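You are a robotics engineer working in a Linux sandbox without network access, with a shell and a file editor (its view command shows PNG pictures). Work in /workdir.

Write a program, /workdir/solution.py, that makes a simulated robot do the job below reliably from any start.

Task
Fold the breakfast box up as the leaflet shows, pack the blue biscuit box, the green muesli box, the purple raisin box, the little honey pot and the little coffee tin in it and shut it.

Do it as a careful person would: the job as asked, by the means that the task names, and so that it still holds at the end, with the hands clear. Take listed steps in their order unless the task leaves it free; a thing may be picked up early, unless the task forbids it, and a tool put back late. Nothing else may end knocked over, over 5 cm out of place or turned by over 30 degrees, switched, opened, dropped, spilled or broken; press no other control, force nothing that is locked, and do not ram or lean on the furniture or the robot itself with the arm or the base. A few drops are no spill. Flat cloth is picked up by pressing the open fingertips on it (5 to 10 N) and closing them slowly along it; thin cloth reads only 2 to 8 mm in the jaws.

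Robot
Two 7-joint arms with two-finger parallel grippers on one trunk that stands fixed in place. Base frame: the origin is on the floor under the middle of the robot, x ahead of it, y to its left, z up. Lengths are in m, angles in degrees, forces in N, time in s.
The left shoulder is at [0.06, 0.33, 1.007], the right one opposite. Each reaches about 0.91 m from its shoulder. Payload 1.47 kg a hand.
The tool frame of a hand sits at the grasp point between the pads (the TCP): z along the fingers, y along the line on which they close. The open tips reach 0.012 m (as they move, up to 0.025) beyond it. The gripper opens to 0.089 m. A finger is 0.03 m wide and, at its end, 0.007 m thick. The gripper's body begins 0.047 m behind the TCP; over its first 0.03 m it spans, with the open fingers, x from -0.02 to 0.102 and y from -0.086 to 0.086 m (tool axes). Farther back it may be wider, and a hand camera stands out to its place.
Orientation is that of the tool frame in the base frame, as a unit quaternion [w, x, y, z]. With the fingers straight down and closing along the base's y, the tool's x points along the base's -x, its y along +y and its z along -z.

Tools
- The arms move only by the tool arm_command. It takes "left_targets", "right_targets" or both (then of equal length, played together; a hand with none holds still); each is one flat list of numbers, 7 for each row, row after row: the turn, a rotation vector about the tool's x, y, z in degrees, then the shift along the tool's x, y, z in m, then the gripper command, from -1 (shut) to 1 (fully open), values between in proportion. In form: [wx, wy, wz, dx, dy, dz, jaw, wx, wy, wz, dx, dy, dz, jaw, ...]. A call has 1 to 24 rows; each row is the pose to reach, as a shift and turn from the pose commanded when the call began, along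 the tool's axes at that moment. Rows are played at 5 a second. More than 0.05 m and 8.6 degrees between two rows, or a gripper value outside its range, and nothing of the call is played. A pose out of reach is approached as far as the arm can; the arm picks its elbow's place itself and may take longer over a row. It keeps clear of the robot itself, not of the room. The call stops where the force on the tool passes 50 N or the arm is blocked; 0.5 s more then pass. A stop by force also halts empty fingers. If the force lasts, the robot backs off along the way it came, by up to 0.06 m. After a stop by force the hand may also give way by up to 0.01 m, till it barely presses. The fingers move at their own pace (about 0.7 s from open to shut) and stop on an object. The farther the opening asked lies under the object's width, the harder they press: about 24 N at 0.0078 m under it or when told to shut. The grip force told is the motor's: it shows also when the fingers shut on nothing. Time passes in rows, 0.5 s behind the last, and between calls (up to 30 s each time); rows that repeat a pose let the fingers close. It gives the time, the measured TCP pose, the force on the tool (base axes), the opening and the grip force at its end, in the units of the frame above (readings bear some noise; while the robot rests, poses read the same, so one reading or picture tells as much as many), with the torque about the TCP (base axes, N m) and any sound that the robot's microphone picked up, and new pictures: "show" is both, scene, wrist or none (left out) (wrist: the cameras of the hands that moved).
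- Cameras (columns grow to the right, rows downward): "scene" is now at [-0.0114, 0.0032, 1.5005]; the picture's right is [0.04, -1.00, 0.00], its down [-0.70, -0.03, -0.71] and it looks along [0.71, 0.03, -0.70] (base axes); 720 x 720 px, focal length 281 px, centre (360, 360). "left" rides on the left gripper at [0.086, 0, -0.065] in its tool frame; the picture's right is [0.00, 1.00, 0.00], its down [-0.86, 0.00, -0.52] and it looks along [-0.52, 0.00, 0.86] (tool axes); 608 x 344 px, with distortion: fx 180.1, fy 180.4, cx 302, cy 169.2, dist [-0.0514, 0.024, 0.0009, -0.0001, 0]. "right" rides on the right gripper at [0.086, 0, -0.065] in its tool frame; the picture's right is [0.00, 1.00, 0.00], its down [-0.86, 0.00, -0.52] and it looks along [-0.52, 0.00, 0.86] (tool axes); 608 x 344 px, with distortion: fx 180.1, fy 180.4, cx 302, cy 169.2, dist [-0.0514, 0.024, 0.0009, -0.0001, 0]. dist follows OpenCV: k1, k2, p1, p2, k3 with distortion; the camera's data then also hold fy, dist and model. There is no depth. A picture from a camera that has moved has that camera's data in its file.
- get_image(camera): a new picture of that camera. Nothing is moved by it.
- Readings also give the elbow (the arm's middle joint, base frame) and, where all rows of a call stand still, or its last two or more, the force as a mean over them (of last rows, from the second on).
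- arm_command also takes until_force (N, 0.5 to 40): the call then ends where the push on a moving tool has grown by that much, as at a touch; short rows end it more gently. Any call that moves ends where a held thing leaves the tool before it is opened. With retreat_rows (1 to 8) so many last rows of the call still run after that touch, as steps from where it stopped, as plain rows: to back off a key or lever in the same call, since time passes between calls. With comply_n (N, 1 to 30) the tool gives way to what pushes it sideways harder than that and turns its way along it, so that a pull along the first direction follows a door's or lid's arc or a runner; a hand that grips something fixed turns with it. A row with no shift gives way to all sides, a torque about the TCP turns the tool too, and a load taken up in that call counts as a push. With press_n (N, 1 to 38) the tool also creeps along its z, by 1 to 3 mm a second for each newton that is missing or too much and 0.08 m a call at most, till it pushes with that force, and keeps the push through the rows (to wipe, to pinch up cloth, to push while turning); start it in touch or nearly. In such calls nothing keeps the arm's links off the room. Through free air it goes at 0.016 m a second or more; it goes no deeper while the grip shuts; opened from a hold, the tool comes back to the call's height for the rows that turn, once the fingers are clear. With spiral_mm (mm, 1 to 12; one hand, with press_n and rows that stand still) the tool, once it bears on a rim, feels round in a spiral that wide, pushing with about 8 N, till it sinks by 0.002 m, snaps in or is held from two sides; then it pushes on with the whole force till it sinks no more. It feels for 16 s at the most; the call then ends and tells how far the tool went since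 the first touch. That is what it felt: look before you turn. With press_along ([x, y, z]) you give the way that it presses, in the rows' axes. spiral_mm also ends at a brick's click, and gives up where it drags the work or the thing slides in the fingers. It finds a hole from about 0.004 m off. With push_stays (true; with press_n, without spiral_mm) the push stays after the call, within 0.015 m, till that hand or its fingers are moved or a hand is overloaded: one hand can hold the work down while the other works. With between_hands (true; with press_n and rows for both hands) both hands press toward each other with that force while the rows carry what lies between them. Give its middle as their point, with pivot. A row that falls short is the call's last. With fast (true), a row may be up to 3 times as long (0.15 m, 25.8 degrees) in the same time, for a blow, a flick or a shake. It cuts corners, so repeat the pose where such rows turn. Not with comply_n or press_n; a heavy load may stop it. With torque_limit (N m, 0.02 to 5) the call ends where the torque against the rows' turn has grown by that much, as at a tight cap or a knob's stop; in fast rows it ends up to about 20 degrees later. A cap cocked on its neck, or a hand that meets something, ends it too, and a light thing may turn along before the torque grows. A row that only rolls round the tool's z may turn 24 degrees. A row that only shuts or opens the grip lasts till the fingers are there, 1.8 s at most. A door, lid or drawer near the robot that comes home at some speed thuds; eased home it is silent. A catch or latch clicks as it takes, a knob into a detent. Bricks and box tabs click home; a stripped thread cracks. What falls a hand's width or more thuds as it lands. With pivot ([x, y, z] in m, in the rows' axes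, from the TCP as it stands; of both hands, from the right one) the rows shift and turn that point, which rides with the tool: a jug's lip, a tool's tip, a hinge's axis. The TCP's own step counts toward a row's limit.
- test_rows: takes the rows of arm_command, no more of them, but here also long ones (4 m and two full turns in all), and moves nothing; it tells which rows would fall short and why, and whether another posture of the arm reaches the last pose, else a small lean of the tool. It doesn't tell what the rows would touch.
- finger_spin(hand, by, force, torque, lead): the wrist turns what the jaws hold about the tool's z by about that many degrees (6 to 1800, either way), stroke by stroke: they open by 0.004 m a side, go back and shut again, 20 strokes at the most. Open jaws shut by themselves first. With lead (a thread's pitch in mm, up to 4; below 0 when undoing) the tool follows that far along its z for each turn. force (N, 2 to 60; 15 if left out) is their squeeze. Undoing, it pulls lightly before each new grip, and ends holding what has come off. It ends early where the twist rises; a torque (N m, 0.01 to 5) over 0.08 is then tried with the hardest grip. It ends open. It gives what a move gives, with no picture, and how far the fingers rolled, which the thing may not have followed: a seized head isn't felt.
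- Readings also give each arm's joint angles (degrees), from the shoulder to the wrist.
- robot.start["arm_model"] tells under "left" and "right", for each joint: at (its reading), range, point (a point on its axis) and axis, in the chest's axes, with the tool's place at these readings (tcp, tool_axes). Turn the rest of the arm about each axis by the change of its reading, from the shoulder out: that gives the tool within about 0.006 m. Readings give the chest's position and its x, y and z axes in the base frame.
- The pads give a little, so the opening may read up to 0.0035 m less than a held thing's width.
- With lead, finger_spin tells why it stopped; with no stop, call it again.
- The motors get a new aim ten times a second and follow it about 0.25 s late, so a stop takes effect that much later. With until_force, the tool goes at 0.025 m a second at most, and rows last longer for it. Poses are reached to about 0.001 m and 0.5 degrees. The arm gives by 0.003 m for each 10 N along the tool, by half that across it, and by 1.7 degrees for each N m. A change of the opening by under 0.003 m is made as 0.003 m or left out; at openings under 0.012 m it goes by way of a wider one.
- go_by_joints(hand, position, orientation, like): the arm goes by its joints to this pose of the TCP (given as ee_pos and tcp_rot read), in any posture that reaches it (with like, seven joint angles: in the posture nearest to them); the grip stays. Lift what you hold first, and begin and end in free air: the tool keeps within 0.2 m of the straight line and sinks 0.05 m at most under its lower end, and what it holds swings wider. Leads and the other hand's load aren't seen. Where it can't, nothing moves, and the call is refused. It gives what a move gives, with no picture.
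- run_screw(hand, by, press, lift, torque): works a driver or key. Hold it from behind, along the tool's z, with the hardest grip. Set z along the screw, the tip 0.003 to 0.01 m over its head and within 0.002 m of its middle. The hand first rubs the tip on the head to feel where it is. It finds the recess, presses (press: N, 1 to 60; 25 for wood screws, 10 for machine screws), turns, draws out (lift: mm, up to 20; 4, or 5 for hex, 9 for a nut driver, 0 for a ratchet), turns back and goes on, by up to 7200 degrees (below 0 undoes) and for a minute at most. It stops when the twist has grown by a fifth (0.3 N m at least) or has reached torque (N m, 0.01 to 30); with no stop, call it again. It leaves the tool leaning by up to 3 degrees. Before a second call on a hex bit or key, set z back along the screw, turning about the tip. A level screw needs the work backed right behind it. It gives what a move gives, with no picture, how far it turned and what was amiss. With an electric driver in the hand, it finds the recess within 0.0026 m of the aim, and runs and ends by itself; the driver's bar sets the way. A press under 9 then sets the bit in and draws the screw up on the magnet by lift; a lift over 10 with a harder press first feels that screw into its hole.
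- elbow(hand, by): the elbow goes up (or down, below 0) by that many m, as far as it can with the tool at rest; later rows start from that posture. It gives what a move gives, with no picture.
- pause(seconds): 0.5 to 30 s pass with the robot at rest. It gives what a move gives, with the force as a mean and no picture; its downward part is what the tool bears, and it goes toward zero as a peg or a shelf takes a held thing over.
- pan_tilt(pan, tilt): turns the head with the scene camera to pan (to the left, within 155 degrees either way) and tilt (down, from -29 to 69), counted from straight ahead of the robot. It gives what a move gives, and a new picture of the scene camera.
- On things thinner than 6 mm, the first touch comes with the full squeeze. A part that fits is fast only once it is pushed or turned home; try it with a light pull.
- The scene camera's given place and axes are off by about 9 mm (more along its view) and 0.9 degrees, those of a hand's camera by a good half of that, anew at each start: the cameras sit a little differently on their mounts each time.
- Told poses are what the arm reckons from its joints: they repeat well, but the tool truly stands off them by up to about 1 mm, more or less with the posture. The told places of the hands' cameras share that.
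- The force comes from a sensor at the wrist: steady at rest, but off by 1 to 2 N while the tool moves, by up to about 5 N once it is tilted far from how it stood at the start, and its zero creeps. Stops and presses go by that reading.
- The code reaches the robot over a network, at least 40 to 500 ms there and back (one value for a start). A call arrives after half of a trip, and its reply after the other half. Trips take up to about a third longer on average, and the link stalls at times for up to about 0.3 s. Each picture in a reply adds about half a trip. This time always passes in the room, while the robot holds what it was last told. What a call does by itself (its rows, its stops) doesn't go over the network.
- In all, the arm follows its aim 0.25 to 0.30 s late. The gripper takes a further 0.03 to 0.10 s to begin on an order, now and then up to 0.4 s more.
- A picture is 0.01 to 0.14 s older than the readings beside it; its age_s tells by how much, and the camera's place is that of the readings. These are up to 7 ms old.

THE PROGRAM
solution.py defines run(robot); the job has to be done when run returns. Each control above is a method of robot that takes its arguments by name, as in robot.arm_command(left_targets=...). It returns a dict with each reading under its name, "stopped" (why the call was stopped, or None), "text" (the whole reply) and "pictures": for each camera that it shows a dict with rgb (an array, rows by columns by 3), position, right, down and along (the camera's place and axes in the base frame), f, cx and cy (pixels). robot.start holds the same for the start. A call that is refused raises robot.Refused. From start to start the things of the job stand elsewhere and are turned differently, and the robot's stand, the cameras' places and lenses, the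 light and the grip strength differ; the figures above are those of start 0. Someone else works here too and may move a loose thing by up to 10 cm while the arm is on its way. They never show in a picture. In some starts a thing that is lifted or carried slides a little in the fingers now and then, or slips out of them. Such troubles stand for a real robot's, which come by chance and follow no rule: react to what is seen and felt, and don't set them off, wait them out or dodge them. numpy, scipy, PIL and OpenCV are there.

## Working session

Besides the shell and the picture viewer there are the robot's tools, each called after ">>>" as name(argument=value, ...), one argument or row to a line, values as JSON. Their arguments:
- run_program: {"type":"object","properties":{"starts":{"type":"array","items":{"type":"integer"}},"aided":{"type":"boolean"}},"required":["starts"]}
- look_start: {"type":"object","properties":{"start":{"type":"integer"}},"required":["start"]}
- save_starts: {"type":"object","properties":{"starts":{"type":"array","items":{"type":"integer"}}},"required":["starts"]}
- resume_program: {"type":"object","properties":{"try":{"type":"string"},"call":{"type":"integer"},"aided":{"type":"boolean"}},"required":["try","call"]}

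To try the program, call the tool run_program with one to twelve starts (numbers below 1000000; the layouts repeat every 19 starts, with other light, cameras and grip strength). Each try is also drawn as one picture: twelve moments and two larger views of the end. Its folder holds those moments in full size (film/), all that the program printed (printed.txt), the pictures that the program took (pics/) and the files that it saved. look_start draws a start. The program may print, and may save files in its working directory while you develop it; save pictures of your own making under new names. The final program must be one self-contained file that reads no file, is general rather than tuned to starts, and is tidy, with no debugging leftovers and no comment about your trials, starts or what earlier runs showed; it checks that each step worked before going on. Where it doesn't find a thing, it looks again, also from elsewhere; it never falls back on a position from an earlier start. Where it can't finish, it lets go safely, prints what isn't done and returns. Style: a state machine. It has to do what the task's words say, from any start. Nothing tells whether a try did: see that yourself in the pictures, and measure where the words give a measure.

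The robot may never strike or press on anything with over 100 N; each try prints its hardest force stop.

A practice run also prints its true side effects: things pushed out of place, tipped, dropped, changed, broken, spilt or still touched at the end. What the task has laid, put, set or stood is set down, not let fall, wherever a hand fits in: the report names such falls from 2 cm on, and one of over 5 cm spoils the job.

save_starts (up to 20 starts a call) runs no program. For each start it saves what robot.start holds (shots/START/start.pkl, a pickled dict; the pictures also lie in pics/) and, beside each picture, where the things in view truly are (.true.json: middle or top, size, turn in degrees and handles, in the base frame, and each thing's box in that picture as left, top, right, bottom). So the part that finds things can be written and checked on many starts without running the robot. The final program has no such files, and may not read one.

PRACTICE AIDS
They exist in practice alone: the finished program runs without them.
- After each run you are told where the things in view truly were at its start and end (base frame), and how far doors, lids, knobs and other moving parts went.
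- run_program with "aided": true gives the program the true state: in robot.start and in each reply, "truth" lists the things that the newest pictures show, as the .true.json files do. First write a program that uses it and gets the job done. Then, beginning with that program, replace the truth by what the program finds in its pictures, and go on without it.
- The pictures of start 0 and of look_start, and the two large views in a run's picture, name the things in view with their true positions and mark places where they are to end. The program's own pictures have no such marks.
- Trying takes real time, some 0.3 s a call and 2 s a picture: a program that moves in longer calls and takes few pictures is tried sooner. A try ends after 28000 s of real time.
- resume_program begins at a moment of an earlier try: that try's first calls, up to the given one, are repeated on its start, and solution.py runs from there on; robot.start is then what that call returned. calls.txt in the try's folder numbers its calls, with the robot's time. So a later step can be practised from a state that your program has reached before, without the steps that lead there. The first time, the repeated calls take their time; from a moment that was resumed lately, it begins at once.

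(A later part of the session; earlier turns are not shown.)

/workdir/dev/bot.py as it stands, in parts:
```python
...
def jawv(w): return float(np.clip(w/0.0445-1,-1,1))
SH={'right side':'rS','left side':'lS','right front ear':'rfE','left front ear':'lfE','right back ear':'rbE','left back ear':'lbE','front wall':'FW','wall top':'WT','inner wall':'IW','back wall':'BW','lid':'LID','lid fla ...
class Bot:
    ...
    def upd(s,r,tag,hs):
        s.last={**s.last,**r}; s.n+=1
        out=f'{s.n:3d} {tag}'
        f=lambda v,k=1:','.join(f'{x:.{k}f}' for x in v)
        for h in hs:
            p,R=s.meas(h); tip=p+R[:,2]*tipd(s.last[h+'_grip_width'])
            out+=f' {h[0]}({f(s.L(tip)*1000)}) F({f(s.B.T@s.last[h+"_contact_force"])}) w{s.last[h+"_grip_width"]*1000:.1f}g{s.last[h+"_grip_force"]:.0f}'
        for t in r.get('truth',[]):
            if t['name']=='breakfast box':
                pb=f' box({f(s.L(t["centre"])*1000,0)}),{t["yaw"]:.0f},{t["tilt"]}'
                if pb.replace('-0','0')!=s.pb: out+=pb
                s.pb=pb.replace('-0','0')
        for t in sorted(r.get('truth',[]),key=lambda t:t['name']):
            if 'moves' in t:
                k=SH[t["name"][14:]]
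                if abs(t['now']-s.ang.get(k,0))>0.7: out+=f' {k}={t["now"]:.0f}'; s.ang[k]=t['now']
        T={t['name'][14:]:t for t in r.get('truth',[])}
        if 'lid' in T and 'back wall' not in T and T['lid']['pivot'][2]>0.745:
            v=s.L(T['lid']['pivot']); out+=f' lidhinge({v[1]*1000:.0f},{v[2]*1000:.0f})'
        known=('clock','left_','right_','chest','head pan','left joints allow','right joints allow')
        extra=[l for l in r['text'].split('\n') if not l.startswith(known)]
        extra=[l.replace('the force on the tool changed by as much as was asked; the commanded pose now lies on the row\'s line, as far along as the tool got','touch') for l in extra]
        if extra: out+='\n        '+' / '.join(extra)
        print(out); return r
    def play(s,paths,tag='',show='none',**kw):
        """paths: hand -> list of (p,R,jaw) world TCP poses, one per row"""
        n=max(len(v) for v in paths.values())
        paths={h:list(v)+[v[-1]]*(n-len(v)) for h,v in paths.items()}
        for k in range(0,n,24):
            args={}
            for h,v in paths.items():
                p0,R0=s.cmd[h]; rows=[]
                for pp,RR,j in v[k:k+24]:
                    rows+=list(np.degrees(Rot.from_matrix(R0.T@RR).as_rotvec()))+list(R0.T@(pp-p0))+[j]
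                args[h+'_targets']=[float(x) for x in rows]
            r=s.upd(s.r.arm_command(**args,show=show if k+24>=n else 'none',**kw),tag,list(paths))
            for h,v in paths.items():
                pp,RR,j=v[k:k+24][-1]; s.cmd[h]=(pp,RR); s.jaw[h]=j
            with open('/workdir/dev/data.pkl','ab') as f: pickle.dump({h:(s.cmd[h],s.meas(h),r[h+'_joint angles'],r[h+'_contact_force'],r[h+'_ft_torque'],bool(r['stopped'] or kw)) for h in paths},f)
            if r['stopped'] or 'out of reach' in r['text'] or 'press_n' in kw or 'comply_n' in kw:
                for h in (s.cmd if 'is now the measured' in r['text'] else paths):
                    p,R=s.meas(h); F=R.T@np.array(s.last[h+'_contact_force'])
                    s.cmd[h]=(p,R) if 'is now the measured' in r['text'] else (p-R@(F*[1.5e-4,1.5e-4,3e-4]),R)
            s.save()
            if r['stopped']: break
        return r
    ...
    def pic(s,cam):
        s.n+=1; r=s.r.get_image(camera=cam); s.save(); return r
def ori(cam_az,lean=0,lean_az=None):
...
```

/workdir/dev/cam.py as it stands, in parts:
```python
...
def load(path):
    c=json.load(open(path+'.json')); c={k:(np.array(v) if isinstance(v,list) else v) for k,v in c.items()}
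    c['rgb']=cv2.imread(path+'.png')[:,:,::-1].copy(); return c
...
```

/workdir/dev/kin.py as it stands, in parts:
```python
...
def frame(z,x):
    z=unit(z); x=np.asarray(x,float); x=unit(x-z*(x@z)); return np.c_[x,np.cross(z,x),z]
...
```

View /workdir/v/a.png

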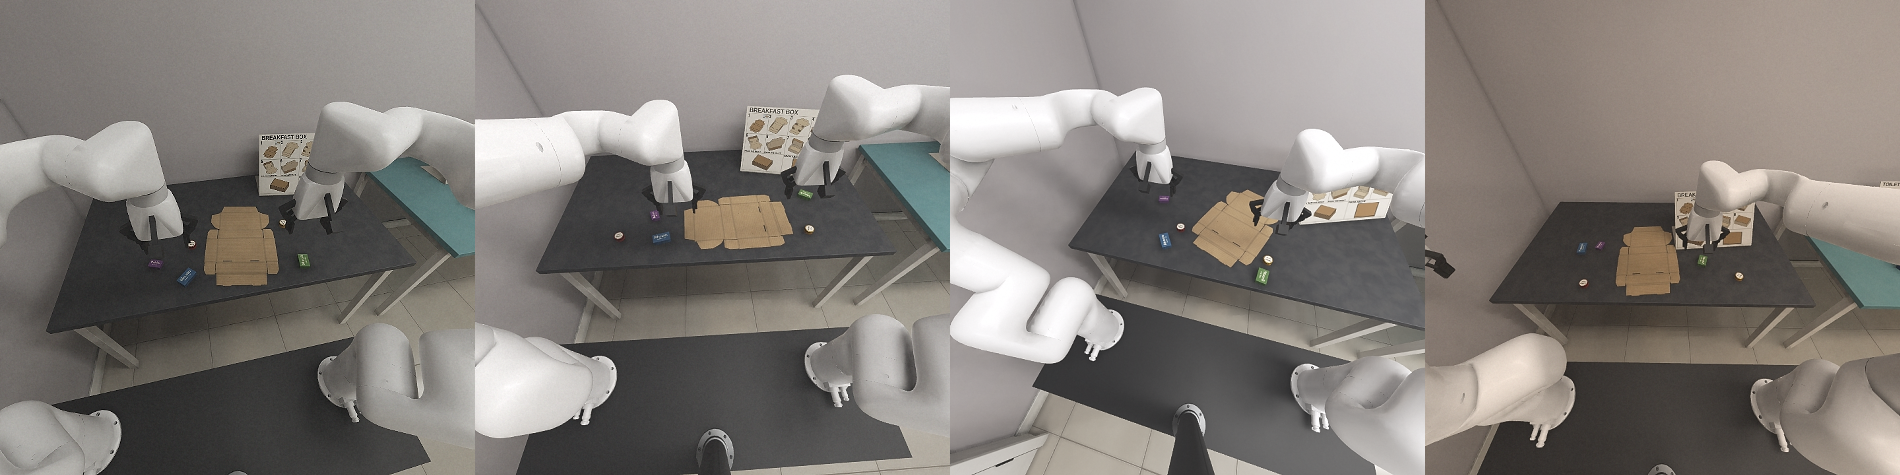

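```bash
mkdir -p /workdir/src; cd /workdir/src; cat > a_base.py <<'EOF'
"""Folds the breakfast box, packs the five things into it and shuts it.

Lengths are in m and angles in degrees. The box frame lies on the table under
the middle of the box's base: x runs along the front wall, y toward the lid.
"""
import re
from collections import namedtuple

import cv2
import numpy as np
from scipy.optimize import least_squares
from scipy.spatial.transform import Rotation


class Trouble(Exception):
    """A step did not come out as it should."""


# ---------------------------------------------------------------- geometry

UP = np.array([0.0, 0.0, 1.0])


def sind(angle):
    return np.sin(np.radians(angle))


def cosd(angle):
    return np.cos(np.radians(angle))


def wrap(angle, period=360):
    return (angle + period / 2) % period - period / 2


def unit(vector):
    return np.asarray(vector, float) / np.linalg.norm(vector)


def heading(azimuth):
    return np.array([cosd(azimuth), sind(azimuth), 0.0])


def bearing(vector):
    return np.degrees(np.arctan2(vector[1], vector[0]))


def turn(vector):
    """The matrix of a rotation vector in degrees."""
    return Rotation.from_rotvec(np.radians(vector)).as_matrix()


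def turn_vector(matrix):
    return np.degrees(Rotation.from_matrix(matrix).as_rotvec())


def attitude(camera, lean=0.0, toward=0.0):
    """Fingers down, the camera on the side `camera`, the hand leaning `toward`."""
    upright = np.column_stack([heading(camera), heading(camera - 90), -UP])
    return turn(lean * heading(toward + 90)) @ upright


def split_attitude(axes):
    """The camera's side and the rotation vector of the lean."""
    axis = np.cross(UP, -axes[:, 2])
    size = np.linalg.norm(axis)
    lean = axis / max(size, 1e-9) * np.degrees(np.arctan2(size, -axes[2, 2]))
    return bearing(turn(-lean) @ axes[:, 0]), lean


class Frame:
    """Where a thing stands: a point under it and its turn about the vertical."""

    def __init__(self, x, y, z, yaw):
        self.origin = np.array([x, y, z], float)
        self.yaw = float(yaw)
        self.axes = turn(yaw * UP)

    def world(self, points):
        return self.origin + np.asarray(points, float) @ self.axes.T

    def local(self, points):
        return (np.asarray(points, float) - self.origin) @ self.axes

    def moved(self, dx=0.0, dy=0.0, dyaw=0.0, dz=0.0):
        return Frame(*(self.origin + [dx, dy, dz]), self.yaw + dyaw)

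    def toward(self, other, share):
        dx, dy, _ = (other.origin - self.origin) * share
        return self.moved(dx, dy, wrap(other.yaw - self.yaw) * share)

    def pose(self, tip, axes, width=0.0):
        """A hand's pose from its fingertips' middle and attitude in this frame."""
        return pose_at(self.world(tip), self.axes @ axes, width)


# ---------------------------------------------------------------- the arms

OPEN = 0.089
FINGER_HALF_WIDTH = 0.015
FINGER_END = 0.0063
REACH = 0.71
ROLL_RANGE = 160
SIDEWAYS = {'left': 1, 'right': -1}
OTHER = {'left': 'right', 'right': 'left'}

Pose = namedtuple('Pose', 'tcp axes width')


def tip_length(width):
    """How far the fingertips reach beyond the TCP at this opening."""
    return np.sqrt(0.055 ** 2 - (width / 2 - 0.009) ** 2) - 0.0299


def pose_at(tip, axes, width):
    return Pose(tip - axes[:, 2] * tip_length(width), axes, width)


def tip_of(pose):
    return pose.tcp + pose.axes[:, 2] * tip_length(pose.width)


def shifted(pose, shift):
    return pose._replace(tcp=pose.tcp + shift)


def shoulder(hand):
    return np.array([0.06, 0.33 * SIDEWAYS[hand], 1.007])


def stretch(hand, pose):
    """The distance from the shoulder to the wrist."""
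    return np.linalg.norm(pose.tcp - 0.265 * pose.axes[:, 2] - shoulder(hand))


def roll(hand, pose):
    """How far the camera is turned from the side that faces away from the shoulder."""
    wrist = pose.tcp - 0.265 * pose.axes[:, 2]
    return wrap(split_attitude(pose.axes)[0] - bearing(wrist - shoulder(hand)))


def comfort(hand, poses):
    """The room, in m, that these poses leave to the arm's limits; below 0 it can't do them."""
    rolls = np.unwrap([roll(hand, pose) for pose in poses], period=360)
    return min(REACH - max(stretch(hand, pose) for pose in poses),
               0.002 * (ROLL_RANGE - np.abs(rolls).max()))


def rows_through(start, poses, step, step_turn=8.0):
    """Straight pieces from `start` through the poses, cut into rows."""
    rows = []
    for goal in poses:
        shift, swing = goal.tcp - start.tcp, turn_vector(start.axes.T @ goal.axes)
        count = int(np.ceil(max(1, np.linalg.norm(shift) / step, np.linalg.norm(swing) / step_turn)))
        rows += [Pose(start.tcp + shift * share, start.axes @ turn(swing * share), goal.width)
                 for share in np.linspace(0, 1, count + 1)[1:]]
        start = goal
    return rows


def swing_through(hand, start, goal):
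    """Poses from `start` to `goal` that roll the wrist the way its range allows."""
    (side, lean), (goal_side, goal_lean) = split_attitude(start.axes), split_attitude(goal.axes)
    swing = wrap(goal_side - side)
    swing += 360 * np.round((roll(hand, goal) - roll(hand, start) - swing) / 360)
    tip = tip_of(start._replace(width=goal.width))
    shift = tip_of(goal) - tip
    count = int(1 + max((abs(swing) + np.linalg.norm(goal_lean - lean)) / 7.9, np.linalg.norm(shift) / 0.1))
    return [pose_at(tip + shift * share,
                    turn(lean + (goal_lean - lean) * share) @ attitude(side + swing * share), goal.width)
            for share in np.linspace(0, 1, count + 1)[1:]]


class Lost(Trouble):
    """The thing in the hand has left the fingers."""


class Arms:
    """Moves the hands through absolute poses and keeps the newest readings."""

    def __init__(self, robot):
        self.robot = robot
        self.readings = dict(robot.start)
        self.aim = {hand: self.measured(hand) for hand in SIDEWAYS}
        self.carrying = None
        self.clicks = 0

    def measured(self, hand):
        w, x, y, z = self.readings[hand + '_tcp_rot']
        return Pose(np.array(self.readings[hand + '_ee_pos']),
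                    Rotation.from_quat([x, y, z, w]).as_matrix(), self.width(hand))

    def width(self, hand):
        return min(self.readings[hand + '_grip_width'], OPEN)

    def force(self, hand):
        return np.array(self.readings[hand + '_contact_force'])

    def note(self, reply):
        self.readings.update(reply)
        self.clicks += sum(line.count('click') for line in reply['text'].splitlines() if line.startswith('heard'))
        return reply

    def pause(self, seconds):
        self.note(self.robot.pause(seconds=seconds))

    def aim_at_measured(self, hand):
        self.aim[hand] = self.measured(hand)._replace(width=self.aim[hand].width)

    def command(self, rows, **options):
        """One call with a list of poses for each hand; gives the reason of a stop."""
        targets = {}
        for hand, poses in rows.items():
            tcp, axes, _ = self.aim[hand]
            targets[hand + '_targets'] = [
                float(value) for pose in poses
                for value in (*turn_vector(axes.T @ pose.axes), *(axes.T @ (pose.tcp - tcp)),
                              np.clip(2 * pose.width / OPEN - 1, -1, 1))]
        reply = self.note(self.robot.arm_command(**targets, show='none', **options))
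        for hand, poses in rows.items():
            self.aim[hand] = poses[-1]
        if 'is now the measured' in reply['text']:
            for hand in SIDEWAYS:
                self.aim_at_measured(hand)
        elif reply['stopped']:
            for hand in rows:
                self.aim_at_measured(hand)
        return reply['stopped']

    def play(self, rows):
        """Plays rows to their end. A card that springs out of the fingers only interrupts them."""
        interruptions = 0
        while any(rows.values()):
            before = dict(self.aim)
            count = min(24, max(map(len, rows.values())))
            part = {hand: (poses + [poses[-1] if poses else before[hand]] * count)[:count]
                    for hand, poses in rows.items()}
            stop = self.command(part)
            if not stop:
                rows = {hand: poses[count:] for hand, poses in rows.items()}
                continue
            if 'left the' in stop and self.carrying:
                raise Lost(f'the {self.carrying} slipped out of the fingers')
            interruptions += 1
            if 'left the' not in stop or interruptions > 8:
                raise Trouble(stop)
            row = re.search(r'row (\d+)', stop)
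            done = min(int(row.group(1)), count) - 1 if row else count - 1
            rest = {hand: rows.get(hand, [])[done:] or [part.get(hand, [before[hand]])[-1]] for hand in SIDEWAYS}
            rows = {hand: rows_through(self.aim[hand], poses[:1], 0.04) + poses[1:] for hand, poses in rest.items()}

    def move(self, hand, poses, step=0.04, step_turn=8.0):
        self.play({hand: rows_through(self.aim[hand], poses, step, step_turn)})

    def move_both(self, left, right, step=0.01):
        """Both hands in step, through pairs of poses."""
        rows = {'left': [], 'right': []}
        last = dict(self.aim)
        for pair in zip(left, right):
            pieces = {hand: rows_through(last[hand], [goal], step) for hand, goal in zip(rows, pair)}
            count = max(map(len, pieces.values()))
            for hand, piece in pieces.items():
                rows[hand] += piece + piece[-1:] * (count - len(piece))
                last[hand] = piece[-1]
        self.play(rows)

    def route(self, hand, goal, level):
        """Up to fingertip height `level`, across, and down to the goal, with a rest at each corner."""
        start = self.aim[hand]
        above_start, above_goal = (shifted(pose, UP * max(0.0, level - tip_of(pose)[2])) for pose in (start, goal))
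        poses = [above_start] * 2 if above_start.tcp[2] > start.tcp[2] + 0.002 else []
        poses += swing_through(hand, above_start, above_goal) + [above_goal]
        return poses + [goal] * 2 if above_goal.tcp[2] > goal.tcp[2] + 0.002 else poses

    def travel(self, hand, goal, level):
        """Goes through free air and makes sure that the hand has arrived."""
        self.move(hand, self.route(hand, goal, level), 0.045)
        for _ in range(2):
            now = self.measured(hand)
            if (np.linalg.norm(now.tcp - goal.tcp) < 0.0018
                    and np.linalg.norm(turn_vector(now.axes.T @ goal.axes)) < 1.2):
                return
            self.aim_at_measured(hand)
            self.move(hand, [goal] * 2)
        if np.linalg.norm(self.measured(hand).tcp - goal.tcp) > 0.003:
            self.aim_at_measured(hand)
            raise Trouble(f'the {hand} hand does not get to its place')

    def touch_down(self, hand, depth, force=2.5):
        """Lowers the hand by `depth` at the most; tells whether it met something."""
        rows = rows_through(self.aim[hand], [shifted(self.aim[hand], -depth * UP)], max(0.002, depth / 23))
        stop = self.command({hand: rows}, until_force=force)
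        if stop and 'left the' in stop:
            raise Lost(f'the {self.carrying} slipped out of the fingers')
        return bool(stop)

    @staticmethod
    def home(hand):
        """A pose beside the robot, out of the head camera's sight of the table."""
        return pose_at(np.array([0.3, 0.42 * SIDEWAYS[hand], 0.96]), attitude(0), OPEN)

    def take_posture(self, hand):
        """Goes home by the joints, with the elbow up."""
        goal = self.home(hand)
        x, y, z, w = Rotation.from_matrix(goal.axes).as_quat()
        self.note(self.robot.go_by_joints(
            hand=hand, position=goal.tcp.tolist(), orientation=[float(w), float(x), float(y), float(z)],
            like=[-20.0, -30.0, 0.0, 140.0, 0.0, 75.0, -20.0]))
        self.aim[hand] = goal._replace(width=self.aim[hand].width)


EOF
cd /workdir; grep -rh "left the" runs/*/states.pkl -a -o -E "stopped in[^\n]{0,200}left the[ -~]{0,140}" 2>/dev/null | sort | uniq -c | head -5; python3 - <<'EOF'
import pickle,glob
seen=set()
for f in sorted(glob.glob('/workdir/runs/*/states.pkl')):
    for k,v in pickle.load(open(f,'rb')).items():
        l=pickle.loads(v)[-1]
        for line in l['text'].split('\n'):
            if not line.startswith(('clock','left_','right_','chest','head pan','left joints allow','right joints allow')):
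                import re
                key=re.sub(r'[-\d.]+','N',line)
                if key not in seen: seen.add(key); print(f[14:17],k,line[:300],'| stopped=',str(l['stopped'])[:40])
EOF
python3 -c "
import numpy,scipy,cv2,sys; print(numpy.__version__,scipy.__version__,cv2.__version__,sys.version)"
```

```text
   2533 left the
010 13 stopped in row 4 (left hand): the held thing left the tool; the commanded pose is now the measured one | stopped= stopped in row 4 (left hand): the held t
011 4 stopped in row 2 (right hand): the force on the tool changed by as much as was asked; the commanded pose now lies on the row's line, as far along as the tool got | stopped= stopped in row 2 (right hand): the force
013 77 stopped in row 3 (right hand): the held thing left the tool; the commanded pose is now the measured one | stopped= stopped in row 3 (right hand): the held 
014 78 right hand out of reach, approached as far as the arm can: row 1 (row 1: joint 3, 5 at its end (1 is at the shoulder); short by 0.003 m and 5.0 degrees) | stopped= None
015 73 right hand out of reach, approached as far as the arm can: row 10 (row 10: the arm would meet the robot's body; short by 0.002 m and 3.0 degrees) | stopped= None
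020 112 heard: click, click | stopped= None
025 204 stops so far: 1, the hardest at 52 N | stopped= stopped in row 4 (left hand): the force 
025 204 stopped in row 4 (left hand): the force on the tool passed its limit at 52 N (the readings are from after the stop); the commanded pose is now the measured one | stopped= stopped in row 4 (left hand): the force 
2.3.5 1.16.1 4.12.0 3.13.15 (main, Aug  5 2026, 12:25:43) [GCC 15.3.0]
```

```bash
cd /workdir; cat > dev/spy.py <<'EOF'
"""development wrapper: logs every call, keeps truth beside pictures, saves job states for resuming"""
import sys,pickle,json,numpy as np,traceback,time
from scipy.spatial.transform import Rotation as Rot
np.set_printoptions(suppress=True,precision=4,linewidth=200)
SH={'right side':'rS','left side':'lS','right front ear':'rfE','left front ear':'lfE','right back ear':'rbE','left back ear':'lbE','front wall':'FW','wall top':'WT','inner wall':'IW','back wall':'BW','lid':'LID','lid flap':'FL','left lid wing':'lW','right lid wing':'rW'}
class Spy:
    def __init__(s,robot,n=0):
        s._r=robot; s.start=robot.start; s.Refused=robot.Refused; s.n=n; s.job=None; s.ang={}; s.pb=None; s.truth={}; s.items={}
        s.log=open('log.txt','w',buffering=1); sys.stdout=s.log; s.np=0; s.t0=time.time()
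        s._truth(robot.start)
    def _truth(s,r):
        for t in r.get('truth',[]): s.truth[t['name']]=t
    def __getattr__(s,name):
        if name.startswith('__'): raise AttributeError(name)
        f=getattr(s._r,name)
        def call(**kw):
            r=f(**kw); s.n+=1; s._truth(r); s._log(name,kw,r); return r
        return call
    def _log(s,name,kw,r):
        import main as M
        fr=[f.name for f in traceback.extract_stack() if 'main.py' in f.filename and f.name not in ('run','command','play','move','move_both','note','<listcomp>')]
        out=f'{s.n:3d} '+'>'.join(fr[-2:])
        box=getattr(s.job,'box',None) or M.Frame(0,0,0.74,0)
        f=lambda v,k=1:','.join(f'{x:.{k}f}' for x in v)
        hs=[h for h in ('left','right') if h+'_targets' in kw or kw.get('hand')==h or name=='pause']
        for h in hs:
            w,x,y,z=r[h+'_tcp_rot']; R=Rot.from_quat([x,y,z,w]).as_matrix(); wd=r[h+'_grip_width']
            tip=np.array(r[h+'_ee_pos'])+R[:,2]*M.tip_length(wd); q=r[h+'_joint angles']
            out+=f' {h[0]}({f(box.local(tip)*1000,0)}) F({f(box.axes.T@r[h+"_contact_force"],0)}) w{wd*1000:.0f}'.replace('-0,','0,').replace('-0)','0)')
            if abs(q[2])>30 or abs(q[6])>160: out+=f' j3={q[2]:.0f},j7={q[6]:.0f}'
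        T={t['name']:t for t in r.get('truth',[])}
        if 'breakfast box' in T:
            t=T['breakfast box']; d=box.local(t['centre'])*1000; dy=(t['yaw']-box.yaw+180)%360-180
            v=np.r_[d,dy,t['tilt']]
            if s.pb is None or np.abs(v-s.pb).max()>1.2: out+=f' box({f(d,0)};{dy:.0f},{t["tilt"]})'; s.pb=v
        for k,t in sorted(T.items()):
            if 'moves' in t:
                k=SH[k[14:]]
                if abs(t['now']-s.ang.get(k,0))>1.5: out+=f' {k}={t["now"]:.0f}'; s.ang[k]=t['now']
            elif 'breakfast' not in k:
                c=np.array(t['centre']); o=s.items.get(k)
                if o is None: s.items[k]=c
                elif np.linalg.norm(c-o)>0.0025: out+=f' {k.split()[-2]}({f(box.local(c)*1000,0)};{(t["yaw"]-box.yaw+180)%360-180:.0f},{t.get("tilt")})'; s.items[k]=c
        known=('clock','left_','right_','chest','head pan','left joints allow','right joints allow','stops so far')
        extra=[l for l in r['text'].split('\n') if l and not l.startswith(known) and name!='get_image']
        extra=[l.replace('the force on the tool changed by as much as was asked; the commanded pose now lies on the row\'s line, as far along as the tool got','touch').replace('; the commanded pose is now the measured one','') for l in extra]
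        if extra: out+='  ## '+' / '.join(extra)[:220]
        for cam,p in r.get('pictures',{}).items():
            out+=f' pic:{cam}'
            if s.truth: pickle.dump((cam,{k:v for k,v in p.items() if k!='rgb'},__import__('cv2').imencode('.png',p['rgb'])[1],dict(s.truth),list(T),fr),open(f'view_{s.n:03d}_{cam}.pkl','wb'))
        print(out)
EOF
cat > build.sh <<'EOF'
#!/bin/sh
cat /workdir/src/*.py > /workdir/dev/main.py
EOF
chmod +x build.sh; ./build.sh
cat > solution.py <<'EOF'
import sys; sys.path.insert(0,'/workdir/dev'); sys.dont_write_bytecode=True
from main import *
from spy import Spy
def run(robot):
    r=Spy(robot); a=Arms(r)
    for h in SIDEWAYS: a.take_posture(h)
    r.pan_tilt(pan=0,tilt=52)
    r.get_image(camera='scene')
    t=r.truth['breakfast box']; box=Frame(*t['centre'][:2],0.74,t['yaw']); c=box.world([0,0.05,0])
    for h in SIDEWAYS:
        aim=np.array([min(c[0],0.56),np.clip(c[1],-0.1,0.1),0.74])
        away=bearing(aim-shoulder(h))
        for da,z,lean in ((-90,0.2,10),(0,0.12,10),(90,0.2,10)):
            az=away+da
            a.travel(h,pose_at(aim+UP*z+heading(az)*0.0,attitude(az,lean,az+180),0.0),0.9)
            r.get_image(camera=h)
        for n in (('blue biscuit box','purple raisin box','little coffee tin') if h=='left' else ('green muesli box','little honey pot')):
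            p=np.array(r.truth[n]['centre']); d=p-shoulder(h); az=bearing(d); dist=np.hypot(*d[:2])
            q=shoulder(h)+heading(az)*min(dist-0.06,0.62); q[2]=0.74+0.1
            a.travel(h,pose_at(q,attitude(az),OPEN),0.84)
            r.get_image(camera=h)
        a.travel(h,a.home(h),0.9)
EOF
```

```text
(no output)
```

>>> run_program(
  starts=[0,5,7,10,13,18],
  aided=true,
)

```text
start 0: the program ran to its end; ended at 60 s after 28 calls; force stops 0; side effects: none; picture: runs/033_start0/film.png
truly, at the start (base frame, m): breakfast box middle [0.688, -0.184, 0.741], turned 69.0 degrees; blue biscuit box middle [0.635, 0.131, 0.75], turned -9.0 degrees; breakfast box inside top [0.686, -0.183, 0.743], turned 69.0 degrees; green muesli box middle [0.705, -0.433, 0.75], turned 91.0 degrees; purple raisin box middle [0.58, 0.374, 0.749], turned -167.0 degrees; little honey pot middle [0.623, -0.404, 0.75], turned 122.0 degrees; little coffee tin middle [0.615, 0.241, 0.75], turned -127.0 degrees; breakfast box left lid wing middle [0.477, -0.227, 0.741], turned to 0.0 degrees (shut 90.0, open 0.0); breakfast box left back ear middle [0.557, -0.269, 0.741], turned to 0.0 degrees (shut 90.0, open 0.0); breakfast box lid flap middle [0.445, -0.091, 0.741], turned to 0.0 degrees (shut 90.0, open 0.0); breakfast box lid middle [0.521, -0.12, 0.741], turned to -0.0 degrees (shut 90.0, open 0.0); breakfast box back wall middle [0.602, -0.151, 0.741], turned to -0.0 degrees (shut 90.0, open 0.0); breakfast box left side middle [0.642, -0.302, 0.741], turned to 0.0 degrees (shut 90.0, open 0.0)
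truly, at the end (base frame, m): breakfast box middle [0.688, -0.184, 0.741], turned 69.0 degrees; blue biscuit box middle [0.635, 0.131, 0.75], turned -9.0 degrees; breakfast box inside top [0.686, -0.183, 0.743], turned 69.0 degrees; green muesli box middle [0.705, -0.433, 0.75], turned 91.0 degrees; purple raisin box middle [0.58, 0.374, 0.749], turned -167.0 degrees; little honey pot middle [0.623, -0.404, 0.75], turned 122.0 degrees; little coffee tin middle [0.615, 0.241, 0.75], turned -127.0 degrees; breakfast box left lid wing middle [0.477, -0.227, 0.741], turned to 0.0 degrees (shut 90.0, open 0.0); breakfast box left back ear middle [0.557, -0.269, 0.741], turned to 0.0 degrees (shut 90.0, open 0.0); breakfast box lid flap middle [0.445, -0.091, 0.741], turned to 0.0 degrees (shut 90.0, open 0.0); breakfast box left side middle [0.642, -0.302, 0.741], turned to 0.0 degrees (shut 90.0, open 0.0); breakfast box lid middle [0.521, -0.12, 0.741], turned to -0.0 degrees (shut 90.0, open 0.0)
truly, parts that move: breakfast box left lid wing turns from 90 (shut) to 0 (open) degrees: 0 at the start, 0 to 0 on the way, 0 at the end; breakfast box left back ear turns from 90 (shut) to 0 (open) degrees: 0 at the start, 0 to 0 on the way, 0 at the end; breakfast box lid flap turns from 90 (shut) to 0 (open) degrees: 0 at the start, 0 to 0 on the way, 0 at the end; breakfast box lid turns from 90 (shut) to 0 (open) degrees: -0 at the start, -0 to -0 on the way, -0 at the end; breakfast box back wall turns from 90 (shut) to 0 (open) degrees: -0 at the start, -0 to -0 on the way, -0 at the end; breakfast box left side turns from 90 (shut) to 0 (open) degrees: 0 at the start, 0 to 0 on the way, 0 at the end; breakfast box right lid wing turns from 90 (shut) to 0 (open) degrees: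 0 at the start, 0 to 0 on the way, 0 at the end; breakfast box right back ear turns from 90 (shut) to 0 (open) degrees: 0 at the start, 0 to 0 on the way, 0 at the end

start 5: the program ran to its end; ended at 64 s after 28 calls; force stops 0; side effects: none; picture: runs/033_start5/film.png
truly, at the start (base frame, m): breakfast box middle [0.504, -0.097, 0.741], turned -108.0 degrees; blue biscuit box middle [0.515, 0.135, 0.75], turned 100.0 degrees; breakfast box inside top [0.506, -0.098, 0.743], turned -108.0 degrees; green muesli box middle [0.599, -0.341, 0.75], turned -179.0 degrees; purple raisin box middle [0.605, 0.107, 0.749], turned 17.0 degrees; little honey pot middle [0.508, -0.329, 0.75], turned 51.0 degrees; little coffee tin middle [0.773, 0.02, 0.75], turned 73.0 degrees; breakfast box right side middle [0.466, -0.218, 0.741], turned to 0.0 degrees (shut 90.0, open 0.0); breakfast box right back ear middle [0.553, -0.245, 0.741], turned to 0.0 degrees (shut 90.0, open 0.0); breakfast box right front ear middle [0.378, -0.19, 0.741], turned to -0.0 degrees (shut 90.0, open 0.0); breakfast box left front ear middle [0.455, 0.052, 0.741], turned to -0.0 degrees (shut 90.0, open 0.0); breakfast box right lid wing middle [0.642, -0.262, 0.741], turned to 0.0 degrees (shut 90.0, open 0.0); breakfast box back wall middle [0.592, -0.125, 0.741], turned to -0.0 degrees (shut 90.0, open 0.0); breakfast box left side middle [0.543, 0.024, 0.741], turned to 0.0 degrees (shut 90.0, open 0.0); breakfast box front wall middle [0.417, -0.069, 0.741], turned to -0.0 degrees (shut 90.0, open 0.0); breakfast box lid middle [0.674, -0.151, 0.741], turned to -0.0 degrees (shut 90.0, open 0.0)
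truly, at the end (base frame, m): breakfast box middle [0.504, -0.097, 0.741], turned -108.0 degrees; blue biscuit box middle [0.515, 0.135, 0.75], turned 100.0 degrees; breakfast box inside top [0.506, -0.098, 0.743], turned -108.0 degrees; green muesli box middle [0.599, -0.341, 0.75], turned -179.0 degrees; purple raisin box middle [0.605, 0.107, 0.749], turned 17.0 degrees; little honey pot middle [0.508, -0.329, 0.75], turned 51.0 degrees; little coffee tin middle [0.773, 0.02, 0.75], turned 73.0 degrees; breakfast box right front ear middle [0.378, -0.19, 0.741], turned to -0.0 degrees (shut 90.0, open 0.0); breakfast box right side middle [0.466, -0.218, 0.741], turned to 0.0 degrees (shut 90.0, open 0.0); breakfast box right back ear middle [0.553, -0.245, 0.741], turned to 0.0 degrees (shut 90.0, open 0.0); breakfast box front wall middle [0.417, -0.069, 0.741], turned to -0.0 degrees (shut 90.0, open 0.0); breakfast box wall top middle [0.39, -0.061, 0.741], turned to -0.0 degrees (shut 90.0, open 0.0); breakfast box inner wall middle [0.363, -0.052, 0.741], turned to -0.0 degrees (shut 90.0, open 0.0); breakfast box right lid wing middle [0.642, -0.262, 0.741], turned to 0.0 degrees (shut 90.0, open 0.0)
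truly, parts that move: breakfast box right side turns from 90 (shut) to 0 (open) degrees: 0 at the start, 0 to 0 on the way, 0 at the end; breakfast box right back ear turns from 90 (shut) to 0 (open) degrees: 0 at the start, 0 to 0 on the way, 0 at the end; breakfast box right front ear turns from 90 (shut) to 0 (open) degrees: -0 at the start, -0 to -0 on the way, -0 at the end; breakfast box left front ear turns from 90 (shut) to 0 (open) degrees: -0 at the start, -0 to -0 on the way, -0 at the end; breakfast box right lid wing turns from 90 (shut) to 0 (open) degrees: 0 at the start, 0 to 0 on the way, 0 at the end; breakfast box back wall turns from 90 (shut) to 0 (open) degrees: -0 at the start, -0 to -0 on the way, -0 at the end; breakfast box left side turns from 90 (shut) to 0 (open) degrees: 0 at the start, 0 to 0 on the way, 0 at the end; breakfast box front wall turns from 90 (shut) to 0 (open) degrees: -0 at the start, -0 to -0 on the way, -0 at the end

start 7: the program ran to its end; ended at 57 s after 28 calls; force stops 0; side effects: none; picture: runs/033_start7/film.png
truly, at the start (base frame, m): breakfast box middle [0.59, 0.08, 0.741], turned -86.0 degrees; blue biscuit box middle [0.678, 0.437, 0.75], turned 5.0 degrees; breakfast box inside top [0.592, 0.08, 0.743], turned -86.0 degrees; green muesli box middle [0.602, -0.195, 0.75], turned 162.0 degrees; purple raisin box middle [0.699, 0.347, 0.749], turned -15.0 degrees; little honey pot middle [0.511, -0.354, 0.75], turned 139.0 degrees; little coffee tin middle [0.463, 0.362, 0.75], turned 91.0 degrees; breakfast box right front ear middle [0.507, -0.053, 0.741], turned to -0.0 degrees (shut 90.0, open 0.0); breakfast box right side middle [0.6, -0.046, 0.741], turned to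 0.0 degrees (shut 90.0, open 0.0); breakfast box inner wall middle [0.443, 0.069, 0.741], turned to -0.0 degrees (shut 90.0, open 0.0); breakfast box wall top middle [0.47, 0.071, 0.741], turned to -0.0 degrees (shut 90.0, open 0.0); breakfast box front wall middle [0.499, 0.073, 0.741], turned to -0.0 degrees (shut 90.0, open 0.0); breakfast box right back ear middle [0.691, -0.039, 0.741], turned to 0.0 degrees (shut 90.0, open 0.0); breakfast box back wall middle [0.682, 0.087, 0.741], turned to -0.0 degrees (shut 90.0, open 0.0); box leaflet middle [0.801, -0.265, 0.873], turned -85.0 degrees; breakfast box left front ear middle [0.488, 0.199, 0.741], turned to -0.0 degrees (shut 90.0, open 0.0)
truly, at the end (base frame, m): breakfast box middle [0.59, 0.08, 0.741], turned -86.0 degrees; blue biscuit box middle [0.678, 0.437, 0.75], turned 5.0 degrees; breakfast box inside top [0.592, 0.08, 0.743], turned -86.0 degrees; green muesli box middle [0.602, -0.195, 0.75], turned 162.0 degrees; purple raisin box middle [0.699, 0.347, 0.749], turned -15.0 degrees; little honey pot middle [0.511, -0.354, 0.75], turned 139.0 degrees; little coffee tin middle [0.463, 0.362, 0.75], turned 91.0 degrees; breakfast box left front ear middle [0.488, 0.199, 0.741], turned to -0.0 degrees (shut 90.0, open 0.0); breakfast box left side middle [0.581, 0.206, 0.741], turned to 0.0 degrees (shut 90.0, open 0.0); breakfast box inner wall middle [0.443, 0.069, 0.741], turned to -0.0 degrees (shut 90.0, open 0.0)
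truly, parts that move: breakfast box right front ear turns from 90 (shut) to 0 (open) degrees: -0 at the start, -0 to -0 on the way, -0 at the end; breakfast box right side turns from 90 (shut) to 0 (open) degrees: 0 at the start, 0 to 0 on the way, 0 at the end; breakfast box inner wall turns from 90 (shut) to 0 (open) degrees: -0 at the start, -0 to -0 on the way, -0 at the end; breakfast box wall top turns from 90 (shut) to 0 (open) degrees: -0 at the start, -0 to -0 on the way, -0 at the end; breakfast box front wall turns from 90 (shut) to 0 (open) degrees: -0 at the start, -0 to -0 on the way, -0 at the end; breakfast box right back ear turns from 90 (shut) to 0 (open) degrees: 0 at the start, 0 to 0 on the way, 0 at the end; breakfast box back wall turns from 90 (shut) to 0 (open) degrees: -0 at the start, -0 to -0 on the way, -0 at the end; breakfast box left front ear turns from 90 (shut) to 0 (open) degrees: -0 at the start, -0 to -0 on the way, -0 at the end

start 10: the program ran to its end; ended at 54 s after 28 calls; force stops 0; side effects: none; picture: runs/033_start10/film.png
truly, at the start (base frame, m): breakfast box middle [0.601, -0.032, 0.741], turned -82.0 degrees; blue biscuit box middle [0.603, 0.197, 0.75], turned 65.0 degrees; breakfast box inside top [0.602, -0.031, 0.743], turned -82.0 degrees; green muesli box middle [0.589, -0.287, 0.75], turned 80.0 degrees; purple raisin box middle [0.811, 0.197, 0.749], turned -107.0 degrees; little honey pot middle [0.716, -0.296, 0.75], turned -3.0 degrees; little coffee tin middle [0.605, 0.285, 0.75], turned -61.0 degrees; breakfast box right front ear middle [0.526, -0.169, 0.741], turned to -0.0 degrees (shut 90.0, open 0.0); breakfast box right side middle [0.618, -0.157, 0.741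], turned to 0.0 degrees (shut 90.0, open 0.0); breakfast box left front ear middle [0.492, 0.082, 0.741], turned to -0.0 degrees (shut 90.0, open 0.0); breakfast box left side middle [0.584, 0.094, 0.741], turned to 0.0 degrees (shut 90.0, open 0.0); breakfast box right back ear middle [0.708, -0.145, 0.741], turned to 0.0 degrees (shut 90.0, open 0.0); breakfast box front wall middle [0.51, -0.044, 0.741], turned to -0.0 degrees (shut 90.0, open 0.0); breakfast box wall top middle [0.482, -0.048, 0.741], turned to -0.0 degrees (shut 90.0, open 0.0); breakfast box left back ear middle [0.675, 0.106, 0.741], turned to 0.0 degrees (shut 90.0, open 0.0); breakfast box inner wall middle [0.454, -0.051, 0.741], turned to -0.0 degrees (shut 90.0, open 0.0)
truly, at the end (base frame, m): breakfast box middle [0.601, -0.032, 0.741], turned -82.0 degrees; blue biscuit box middle [0.603, 0.197, 0.75], turned 65.0 degrees; breakfast box inside top [0.602, -0.031, 0.743], turned -82.0 degrees; green muesli box middle [0.589, -0.287, 0.75], turned 80.0 degrees; purple raisin box middle [0.811, 0.197, 0.749], turned -107.0 degrees; little honey pot middle [0.716, -0.296, 0.75], turned -3.0 degrees; little coffee tin middle [0.605, 0.285, 0.75], turned -61.0 degrees; breakfast box right front ear middle [0.526, -0.169, 0.741], turned to -0.0 degrees (shut 90.0, open 0.0)
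truly, parts that move: breakfast box right front ear turns from 90 (shut) to 0 (open) degrees: -0 at the start, -0 to -0 on the way, -0 at the end; breakfast box right side turns from 90 (shut) to 0 (open) degrees: 0 at the start, 0 to 0 on the way, 0 at the end; breakfast box left front ear turns from 90 (shut) to 0 (open) degrees: -0 at the start, -0 to -0 on the way, -0 at the end; breakfast box left side turns from 90 (shut) to 0 (open) degrees: 0 at the start, 0 to 0 on the way, 0 at the end; breakfast box right back ear turns from 90 (shut) to 0 (open) degrees: 0 at the start, 0 to 0 on the way, 0 at the end; breakfast box front wall turns from 90 (shut) to 0 (open) degrees: -0 at the start, -0 to -0 on the way, -0 at the end; breakfast box wall top turns from 90 (shut) to 0 (open) degrees: -0 at the start, -0 to -0 on the way, -0 at the end; breakfast box left back ear turns from 90 (shut) to 0 (open) degrees: 0 at the start, 0 to 0 on the way, 0 at the end

start 13: the program ran to its end; ended at 53 s after 28 calls; force stops 0; side effects: none; picture: runs/033_start13/film.png
truly, at the start (base frame, m): breakfast box middle [0.633, -0.192, 0.741], turned 2.0 degrees; blue biscuit box middle [0.546, 0.18, 0.75], turned -77.0 degrees; breakfast box inside top [0.633, -0.191, 0.743], turned 2.0 degrees; green muesli box middle [0.762, -0.481, 0.75], turned 56.0 degrees; purple raisin box middle [0.676, 0.22, 0.749], turned 17.0 degrees; little honey pot middle [0.552, -0.433, 0.75], turned -21.0 degrees; little coffee tin middle [0.565, 0.356, 0.75], turned 105.0 degrees; breakfast box left lid wing middle [0.513, -0.014, 0.741], turned to 0.0 degrees (shut 90.0, open 0.0); breakfast box left front ear middle [0.509, -0.288, 0.741], turned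 to -0.0 degrees (shut 90.0, open 0.0); breakfast box left side middle [0.506, -0.196, 0.741], turned to 0.0 degrees (shut 90.0, open 0.0); breakfast box lid flap middle [0.626, 0.068, 0.741], turned to 0.0 degrees (shut 90.0, open 0.0); breakfast box left back ear middle [0.504, -0.105, 0.741], turned to 0.0 degrees (shut 90.0, open 0.0); breakfast box lid middle [0.628, -0.014, 0.741], turned to -0.0 degrees (shut 90.0, open 0.0); breakfast box front wall middle [0.636, -0.284, 0.741], turned to -0.0 degrees (shut 90.0, open 0.0); breakfast box wall top middle [0.636, -0.313, 0.741], turned to -0.0 degrees (shut 90.0, open 0.0); breakfast box inner wall middle [0.637, -0.34, 0.741], turned to -0.0 degrees (shut 90.0, open 0.0)
truly, at the end (base frame, m): breakfast box middle [0.633, -0.192, 0.741], turned 2.0 degrees; blue biscuit box middle [0.546, 0.18, 0.75], turned -77.0 degrees; breakfast box inside top [0.633, -0.191, 0.743], turned 2.0 degrees; green muesli box middle [0.762, -0.481, 0.75], turned 56.0 degrees; purple raisin box middle [0.676, 0.22, 0.749], turned 17.0 degrees; little honey pot middle [0.552, -0.433, 0.75], turned -21.0 degrees; little coffee tin middle [0.565, 0.356, 0.75], turned 105.0 degrees; breakfast box left front ear middle [0.509, -0.288, 0.741], turned to -0.0 degrees (shut 90.0, open 0.0); breakfast box left side middle [0.506, -0.196, 0.741], turned to 0.0 degrees (shut 90.0, open 0.0); breakfast box inner wall middle [0.637, -0.34, 0.741], turned to -0.0 degrees (shut 90.0, open 0.0); breakfast box wall top middle [0.636, -0.313, 0.741], turned to -0.0 degrees (shut 90.0, open 0.0); breakfast box front wall middle [0.636, -0.284, 0.741], turned to -0.0 degrees (shut 90.0, open 0.0); breakfast box left back ear middle [0.504,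 -0.105, 0.741], turned to 0.0 degrees (shut 90.0, open 0.0)
truly, parts that move: breakfast box left lid wing turns from 90 (shut) to 0 (open) degrees: 0 at the start, 0 to 0 on the way, 0 at the end; breakfast box left front ear turns from 90 (shut) to 0 (open) degrees: -0 at the start, -0 to -0 on the way, -0 at the end; breakfast box left side turns from 90 (shut) to 0 (open) degrees: 0 at the start, 0 to 0 on the way, 0 at the end; breakfast box lid flap turns from 90 (shut) to 0 (open) degrees: 0 at the start, 0 to 0 on the way, 0 at the end; breakfast box left back ear turns from 90 (shut) to 0 (open) degrees: 0 at the start, 0 to 0 on the way, 0 at the end; breakfast box lid turns from 90 (shut) to 0 (open) degrees: -0 at the start, -0 to -0 on the way, -0 at the end; breakfast box front wall turns from 90 (shut) to 0 (open) degrees: -0 at the start, -0 to -0 on the way, -0 at the end; breakfast box wall top turns from 90 (shut) to 0 (open) degrees: -0 at the start, -0 to -0 on the way, -0 at the end

start 18: the program ran to its end; ended at 53 s after 28 calls; force stops 0; side effects: none; picture: runs/033_start18/film.png
truly, at the start (base frame, m): breakfast box middle [0.6, -0.204, 0.741], turned 153.0 degrees; blue biscuit box middle [0.629, 0.071, 0.75], turned 133.0 degrees; breakfast box inside top [0.599, -0.206, 0.743], turned 153.0 degrees; green muesli box middle [0.719, -0.528, 0.75], turned 98.0 degrees; purple raisin box middle [0.718, 0.039, 0.749], turned 41.0 degrees; little honey pot middle [0.411, -0.489, 0.75], turned -41.0 degrees; little coffee tin middle [0.423, 0.042, 0.75], turned 68.0 degrees; breakfast box right front ear middle [0.529, -0.064, 0.741], turned to -0.0 degrees (shut 90.0, open 0.0); breakfast box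 right side middle [0.487, -0.147, 0.741], turned to 0.0 degrees (shut 90.0, open 0.0); breakfast box wall top middle [0.655, -0.097, 0.741], turned to -0.0 degrees (shut 90.0, open 0.0); breakfast box front wall middle [0.642, -0.122, 0.741], turned to -0.0 degrees (shut 90.0, open 0.0); breakfast box inner wall middle [0.667, -0.072, 0.741], turned to -0.0 degrees (shut 90.0, open 0.0); breakfast box right back ear middle [0.446, -0.228, 0.741], turned to 0.0 degrees (shut 90.0, open 0.0); breakfast box back wall middle [0.559, -0.286, 0.741], turned to -0.0 degrees (shut 90.0, open 0.0); breakfast box right lid wing middle [0.415, -0.313, 0.741], turned to 0.0 degrees (shut 90.0, open 0.0); breakfast box left front ear middle [0.755, -0.179, 0.741], turned to -0.0 degrees (shut 90.0, open 0.0)
truly, at the end (base frame, m): breakfast box middle [0.6, -0.204, 0.741], turned 153.0 degrees; blue biscuit box middle [0.629, 0.071, 0.75], turned 133.0 degrees; breakfast box inside top [0.599, -0.206, 0.743], turned 153.0 degrees; green muesli box middle [0.719, -0.528, 0.75], turned 98.0 degrees; purple raisin box middle [0.718, 0.039, 0.749], turned 41.0 degrees; little honey pot middle [0.411, -0.489, 0.75], turned -41.0 degrees; little coffee tin middle [0.423, 0.042, 0.75], turned 68.0 degrees; breakfast box right lid wing middle [0.415, -0.313, 0.741], turned to 0.0 degrees (shut 90.0, open 0.0); breakfast box lid flap middle [0.482, -0.436, 0.741], turned to 0.0 degrees (shut 90.0, open 0.0); breakfast box lid middle [0.519, -0.363, 0.741], turned to -0.0 degrees (shut 90.0, open 0.0); breakfast box right back ear middle [0.446, -0.228, 0.741], turned to 0.0 degrees (shut 90.0, open 0.0); breakfast box back wall middle [0.559, -0.286, 0.741], turned to -0.0 degrees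 (shut 90.0, open 0.0); breakfast box left lid wing middle [0.621, -0.418, 0.741], turned to 0.0 degrees (shut 90.0, open 0.0); breakfast box right side middle [0.487, -0.147, 0.741], turned to 0.0 degrees (shut 90.0, open 0.0); breakfast box left back ear middle [0.671, -0.343, 0.741], turned to 0.0 degrees (shut 90.0, open 0.0)
truly, parts that move: breakfast box right front ear turns from 90 (shut) to 0 (open) degrees: -0 at the start, -0 to -0 on the way, -0 at the end; breakfast box right side turns from 90 (shut) to 0 (open) degrees: 0 at the start, 0 to 0 on the way, 0 at the end; breakfast box wall top turns from 90 (shut) to 0 (open) degrees: -0 at the start, -0 to -0 on the way, -0 at the end; breakfast box front wall turns from 90 (shut) to 0 (open) degrees: -0 at the start, -0 to -0 on the way, -0 at the end; breakfast box inner wall turns from 90 (shut) to 0 (open) degrees: -0 at the start, -0 to -0 on the way, -0 at the end; breakfast box right back ear turns from 90 (shut) to 0 (open) degrees: 0 at the start, 0 to 0 on the way, 0 at the end; breakfast box back wall turns from 90 (shut) to 0 (open) degrees: -0 at the start, -0 to -0 on the way, -0 at the end; breakfast box right lid wing turns from 90 (shut) to 0 (open) degrees: 0 at the start, 0 to 0 on the way, 0 at the end
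```

```bash
cd /workdir; cat runs/033_start5/log.txt | cut -c1-200; grep -h "##\|j3" runs/033_*/log.txt | cut -c1-250 | head; ls runs/033_start5
```

```text
  1 take_posture l(300,420,220) F(0,0,0) w89 box(504,-97,1;-108,0)
  2 take_posture r(300,-420,220) F(0,0,0) w89
  3  pic:scene
  4  pic:scene
  5 travel l(552,-100,200) F(0,0,0) w0
  6  pic:left
  7 travel l(551,-100,119) F(0,0,0) w0
  8  pic:left
  9 travel l(552,-100,200) F(0,0,0) w0
 10  pic:left
 11 travel l(460,159,100) F(0,0,0) w89
 12  pic:left
 13 travel l(550,129,100) F(0,0,0) w89
 14  pic:left
 15 travel l(628,83,100) F(1,0,0) w89
 16  pic:left
 17 travel l(300,420,220) F(0,0,0) w89
 18 travel r(552,-100,200) F(0,0,0) w0 j3=47,j7=109
 19  pic:right
 20 travel r(551,-100,120) F(0,0,0) w0 j3=63,j7=22
 21  pic:right
 22 travel r(552,-100,200) F(0,0,0) w0 j3=83,j7=-67
 23  pic:right
 24 travel r(539,-340,100) F(0,0,0) w89 j3=62,j7=19
 25  pic:right
 26 travel r(448,-329,101) F(0,0,0) w89 j3=70,j7=-14
 27  pic:right
 28 travel r(300,-420,220) F(0,0,0) w89
 18 travel r(560,-100,200) F(0,0,0) w0 j3=45,j7=109
 20 travel r(560,-100,120) F(0,0,0) w0 j3=61,j7=22
 22 travel r(560,-101,200) F(0,0,0) w0 j3=82,j7=-68
 24 travel r(646,-424,100) F(0,0,0) w89 j3=46,j7=20
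 26 travel r(563,-396,100) F(0,0,0) w89 j3=54,j7=18
 18 travel r(560,-25,200) F(0,0,0) w0 j3=46,j7=110
 20 travel r(560,-25,120) F(1,0,0) w0 j3=62,j7=27
 22 travel r(560,-25,200) F(0,0,0) w0 j3=81,j7=-66
 24 travel r(529,-292,100) F(0,0,0) w89 j3=70,j7=22
 26 travel r(656,-299,100) F(0,0,0) w89 j3=54,j7=23
calls.txt
film
film.png
log.txt
pics
printed.txt
solution.py
view_003_scene.pkl
view_004_scene.pkl
view_006_left.pkl
view_008_left.pkl
view_010_left.pkl
view_012_left.pkl
view_014_left.pkl
view_016_left.pkl
view_019_right.pkl
view_021_right.pkl
view_023_right.pkl
view_025_right.pkl
view_027_right.pkl
```

```bash
cd /workdir; cat > dev/vw.py <<'EOF'
import pickle,cv2,glob,numpy as np
def loadview(f):
    cam,p,png,truth,seen,fr=pickle.load(open(f,'rb')); p=dict(p); p['rgb']=cv2.imdecode(png,1); return cam,p,truth,seen,fr
def sheet(ims,k=1,cols=3):
    ims=[cv2.resize(np.ascontiguousarray(i[:,:,::-1]),None,fx=k,fy=k,interpolation=cv2.INTER_AREA if k<1 else cv2.INTER_CUBIC) for i in ims]
    W=max(i.shape[1] for i in ims); H=max(i.shape[0] for i in ims)
    ims=[cv2.copyMakeBorder(i,0,H-i.shape[0],0,W-i.shape[1],0) for i in ims]
    while len(ims)%cols: ims.append(ims[0]*0)
    cv2.imwrite('/workdir/v/a.png',np.vstack([np.hstack(ims[i:i+cols]) for i in range(0,len(ims),cols)]))
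EOF
python3 - <<'EOF'
import sys; sys.path.insert(0,'/workdir/dev')
from vw import *
fs=sorted(glob.glob('/workdir/runs/033_start5/view_*'))
ims=[loadview(f)[1]['rgb'] for f in fs]
s=ims[1][200:544,56:664]
sheet([s]+ims[2:],0.75,4)
EOF
```

```text
(no output)
```

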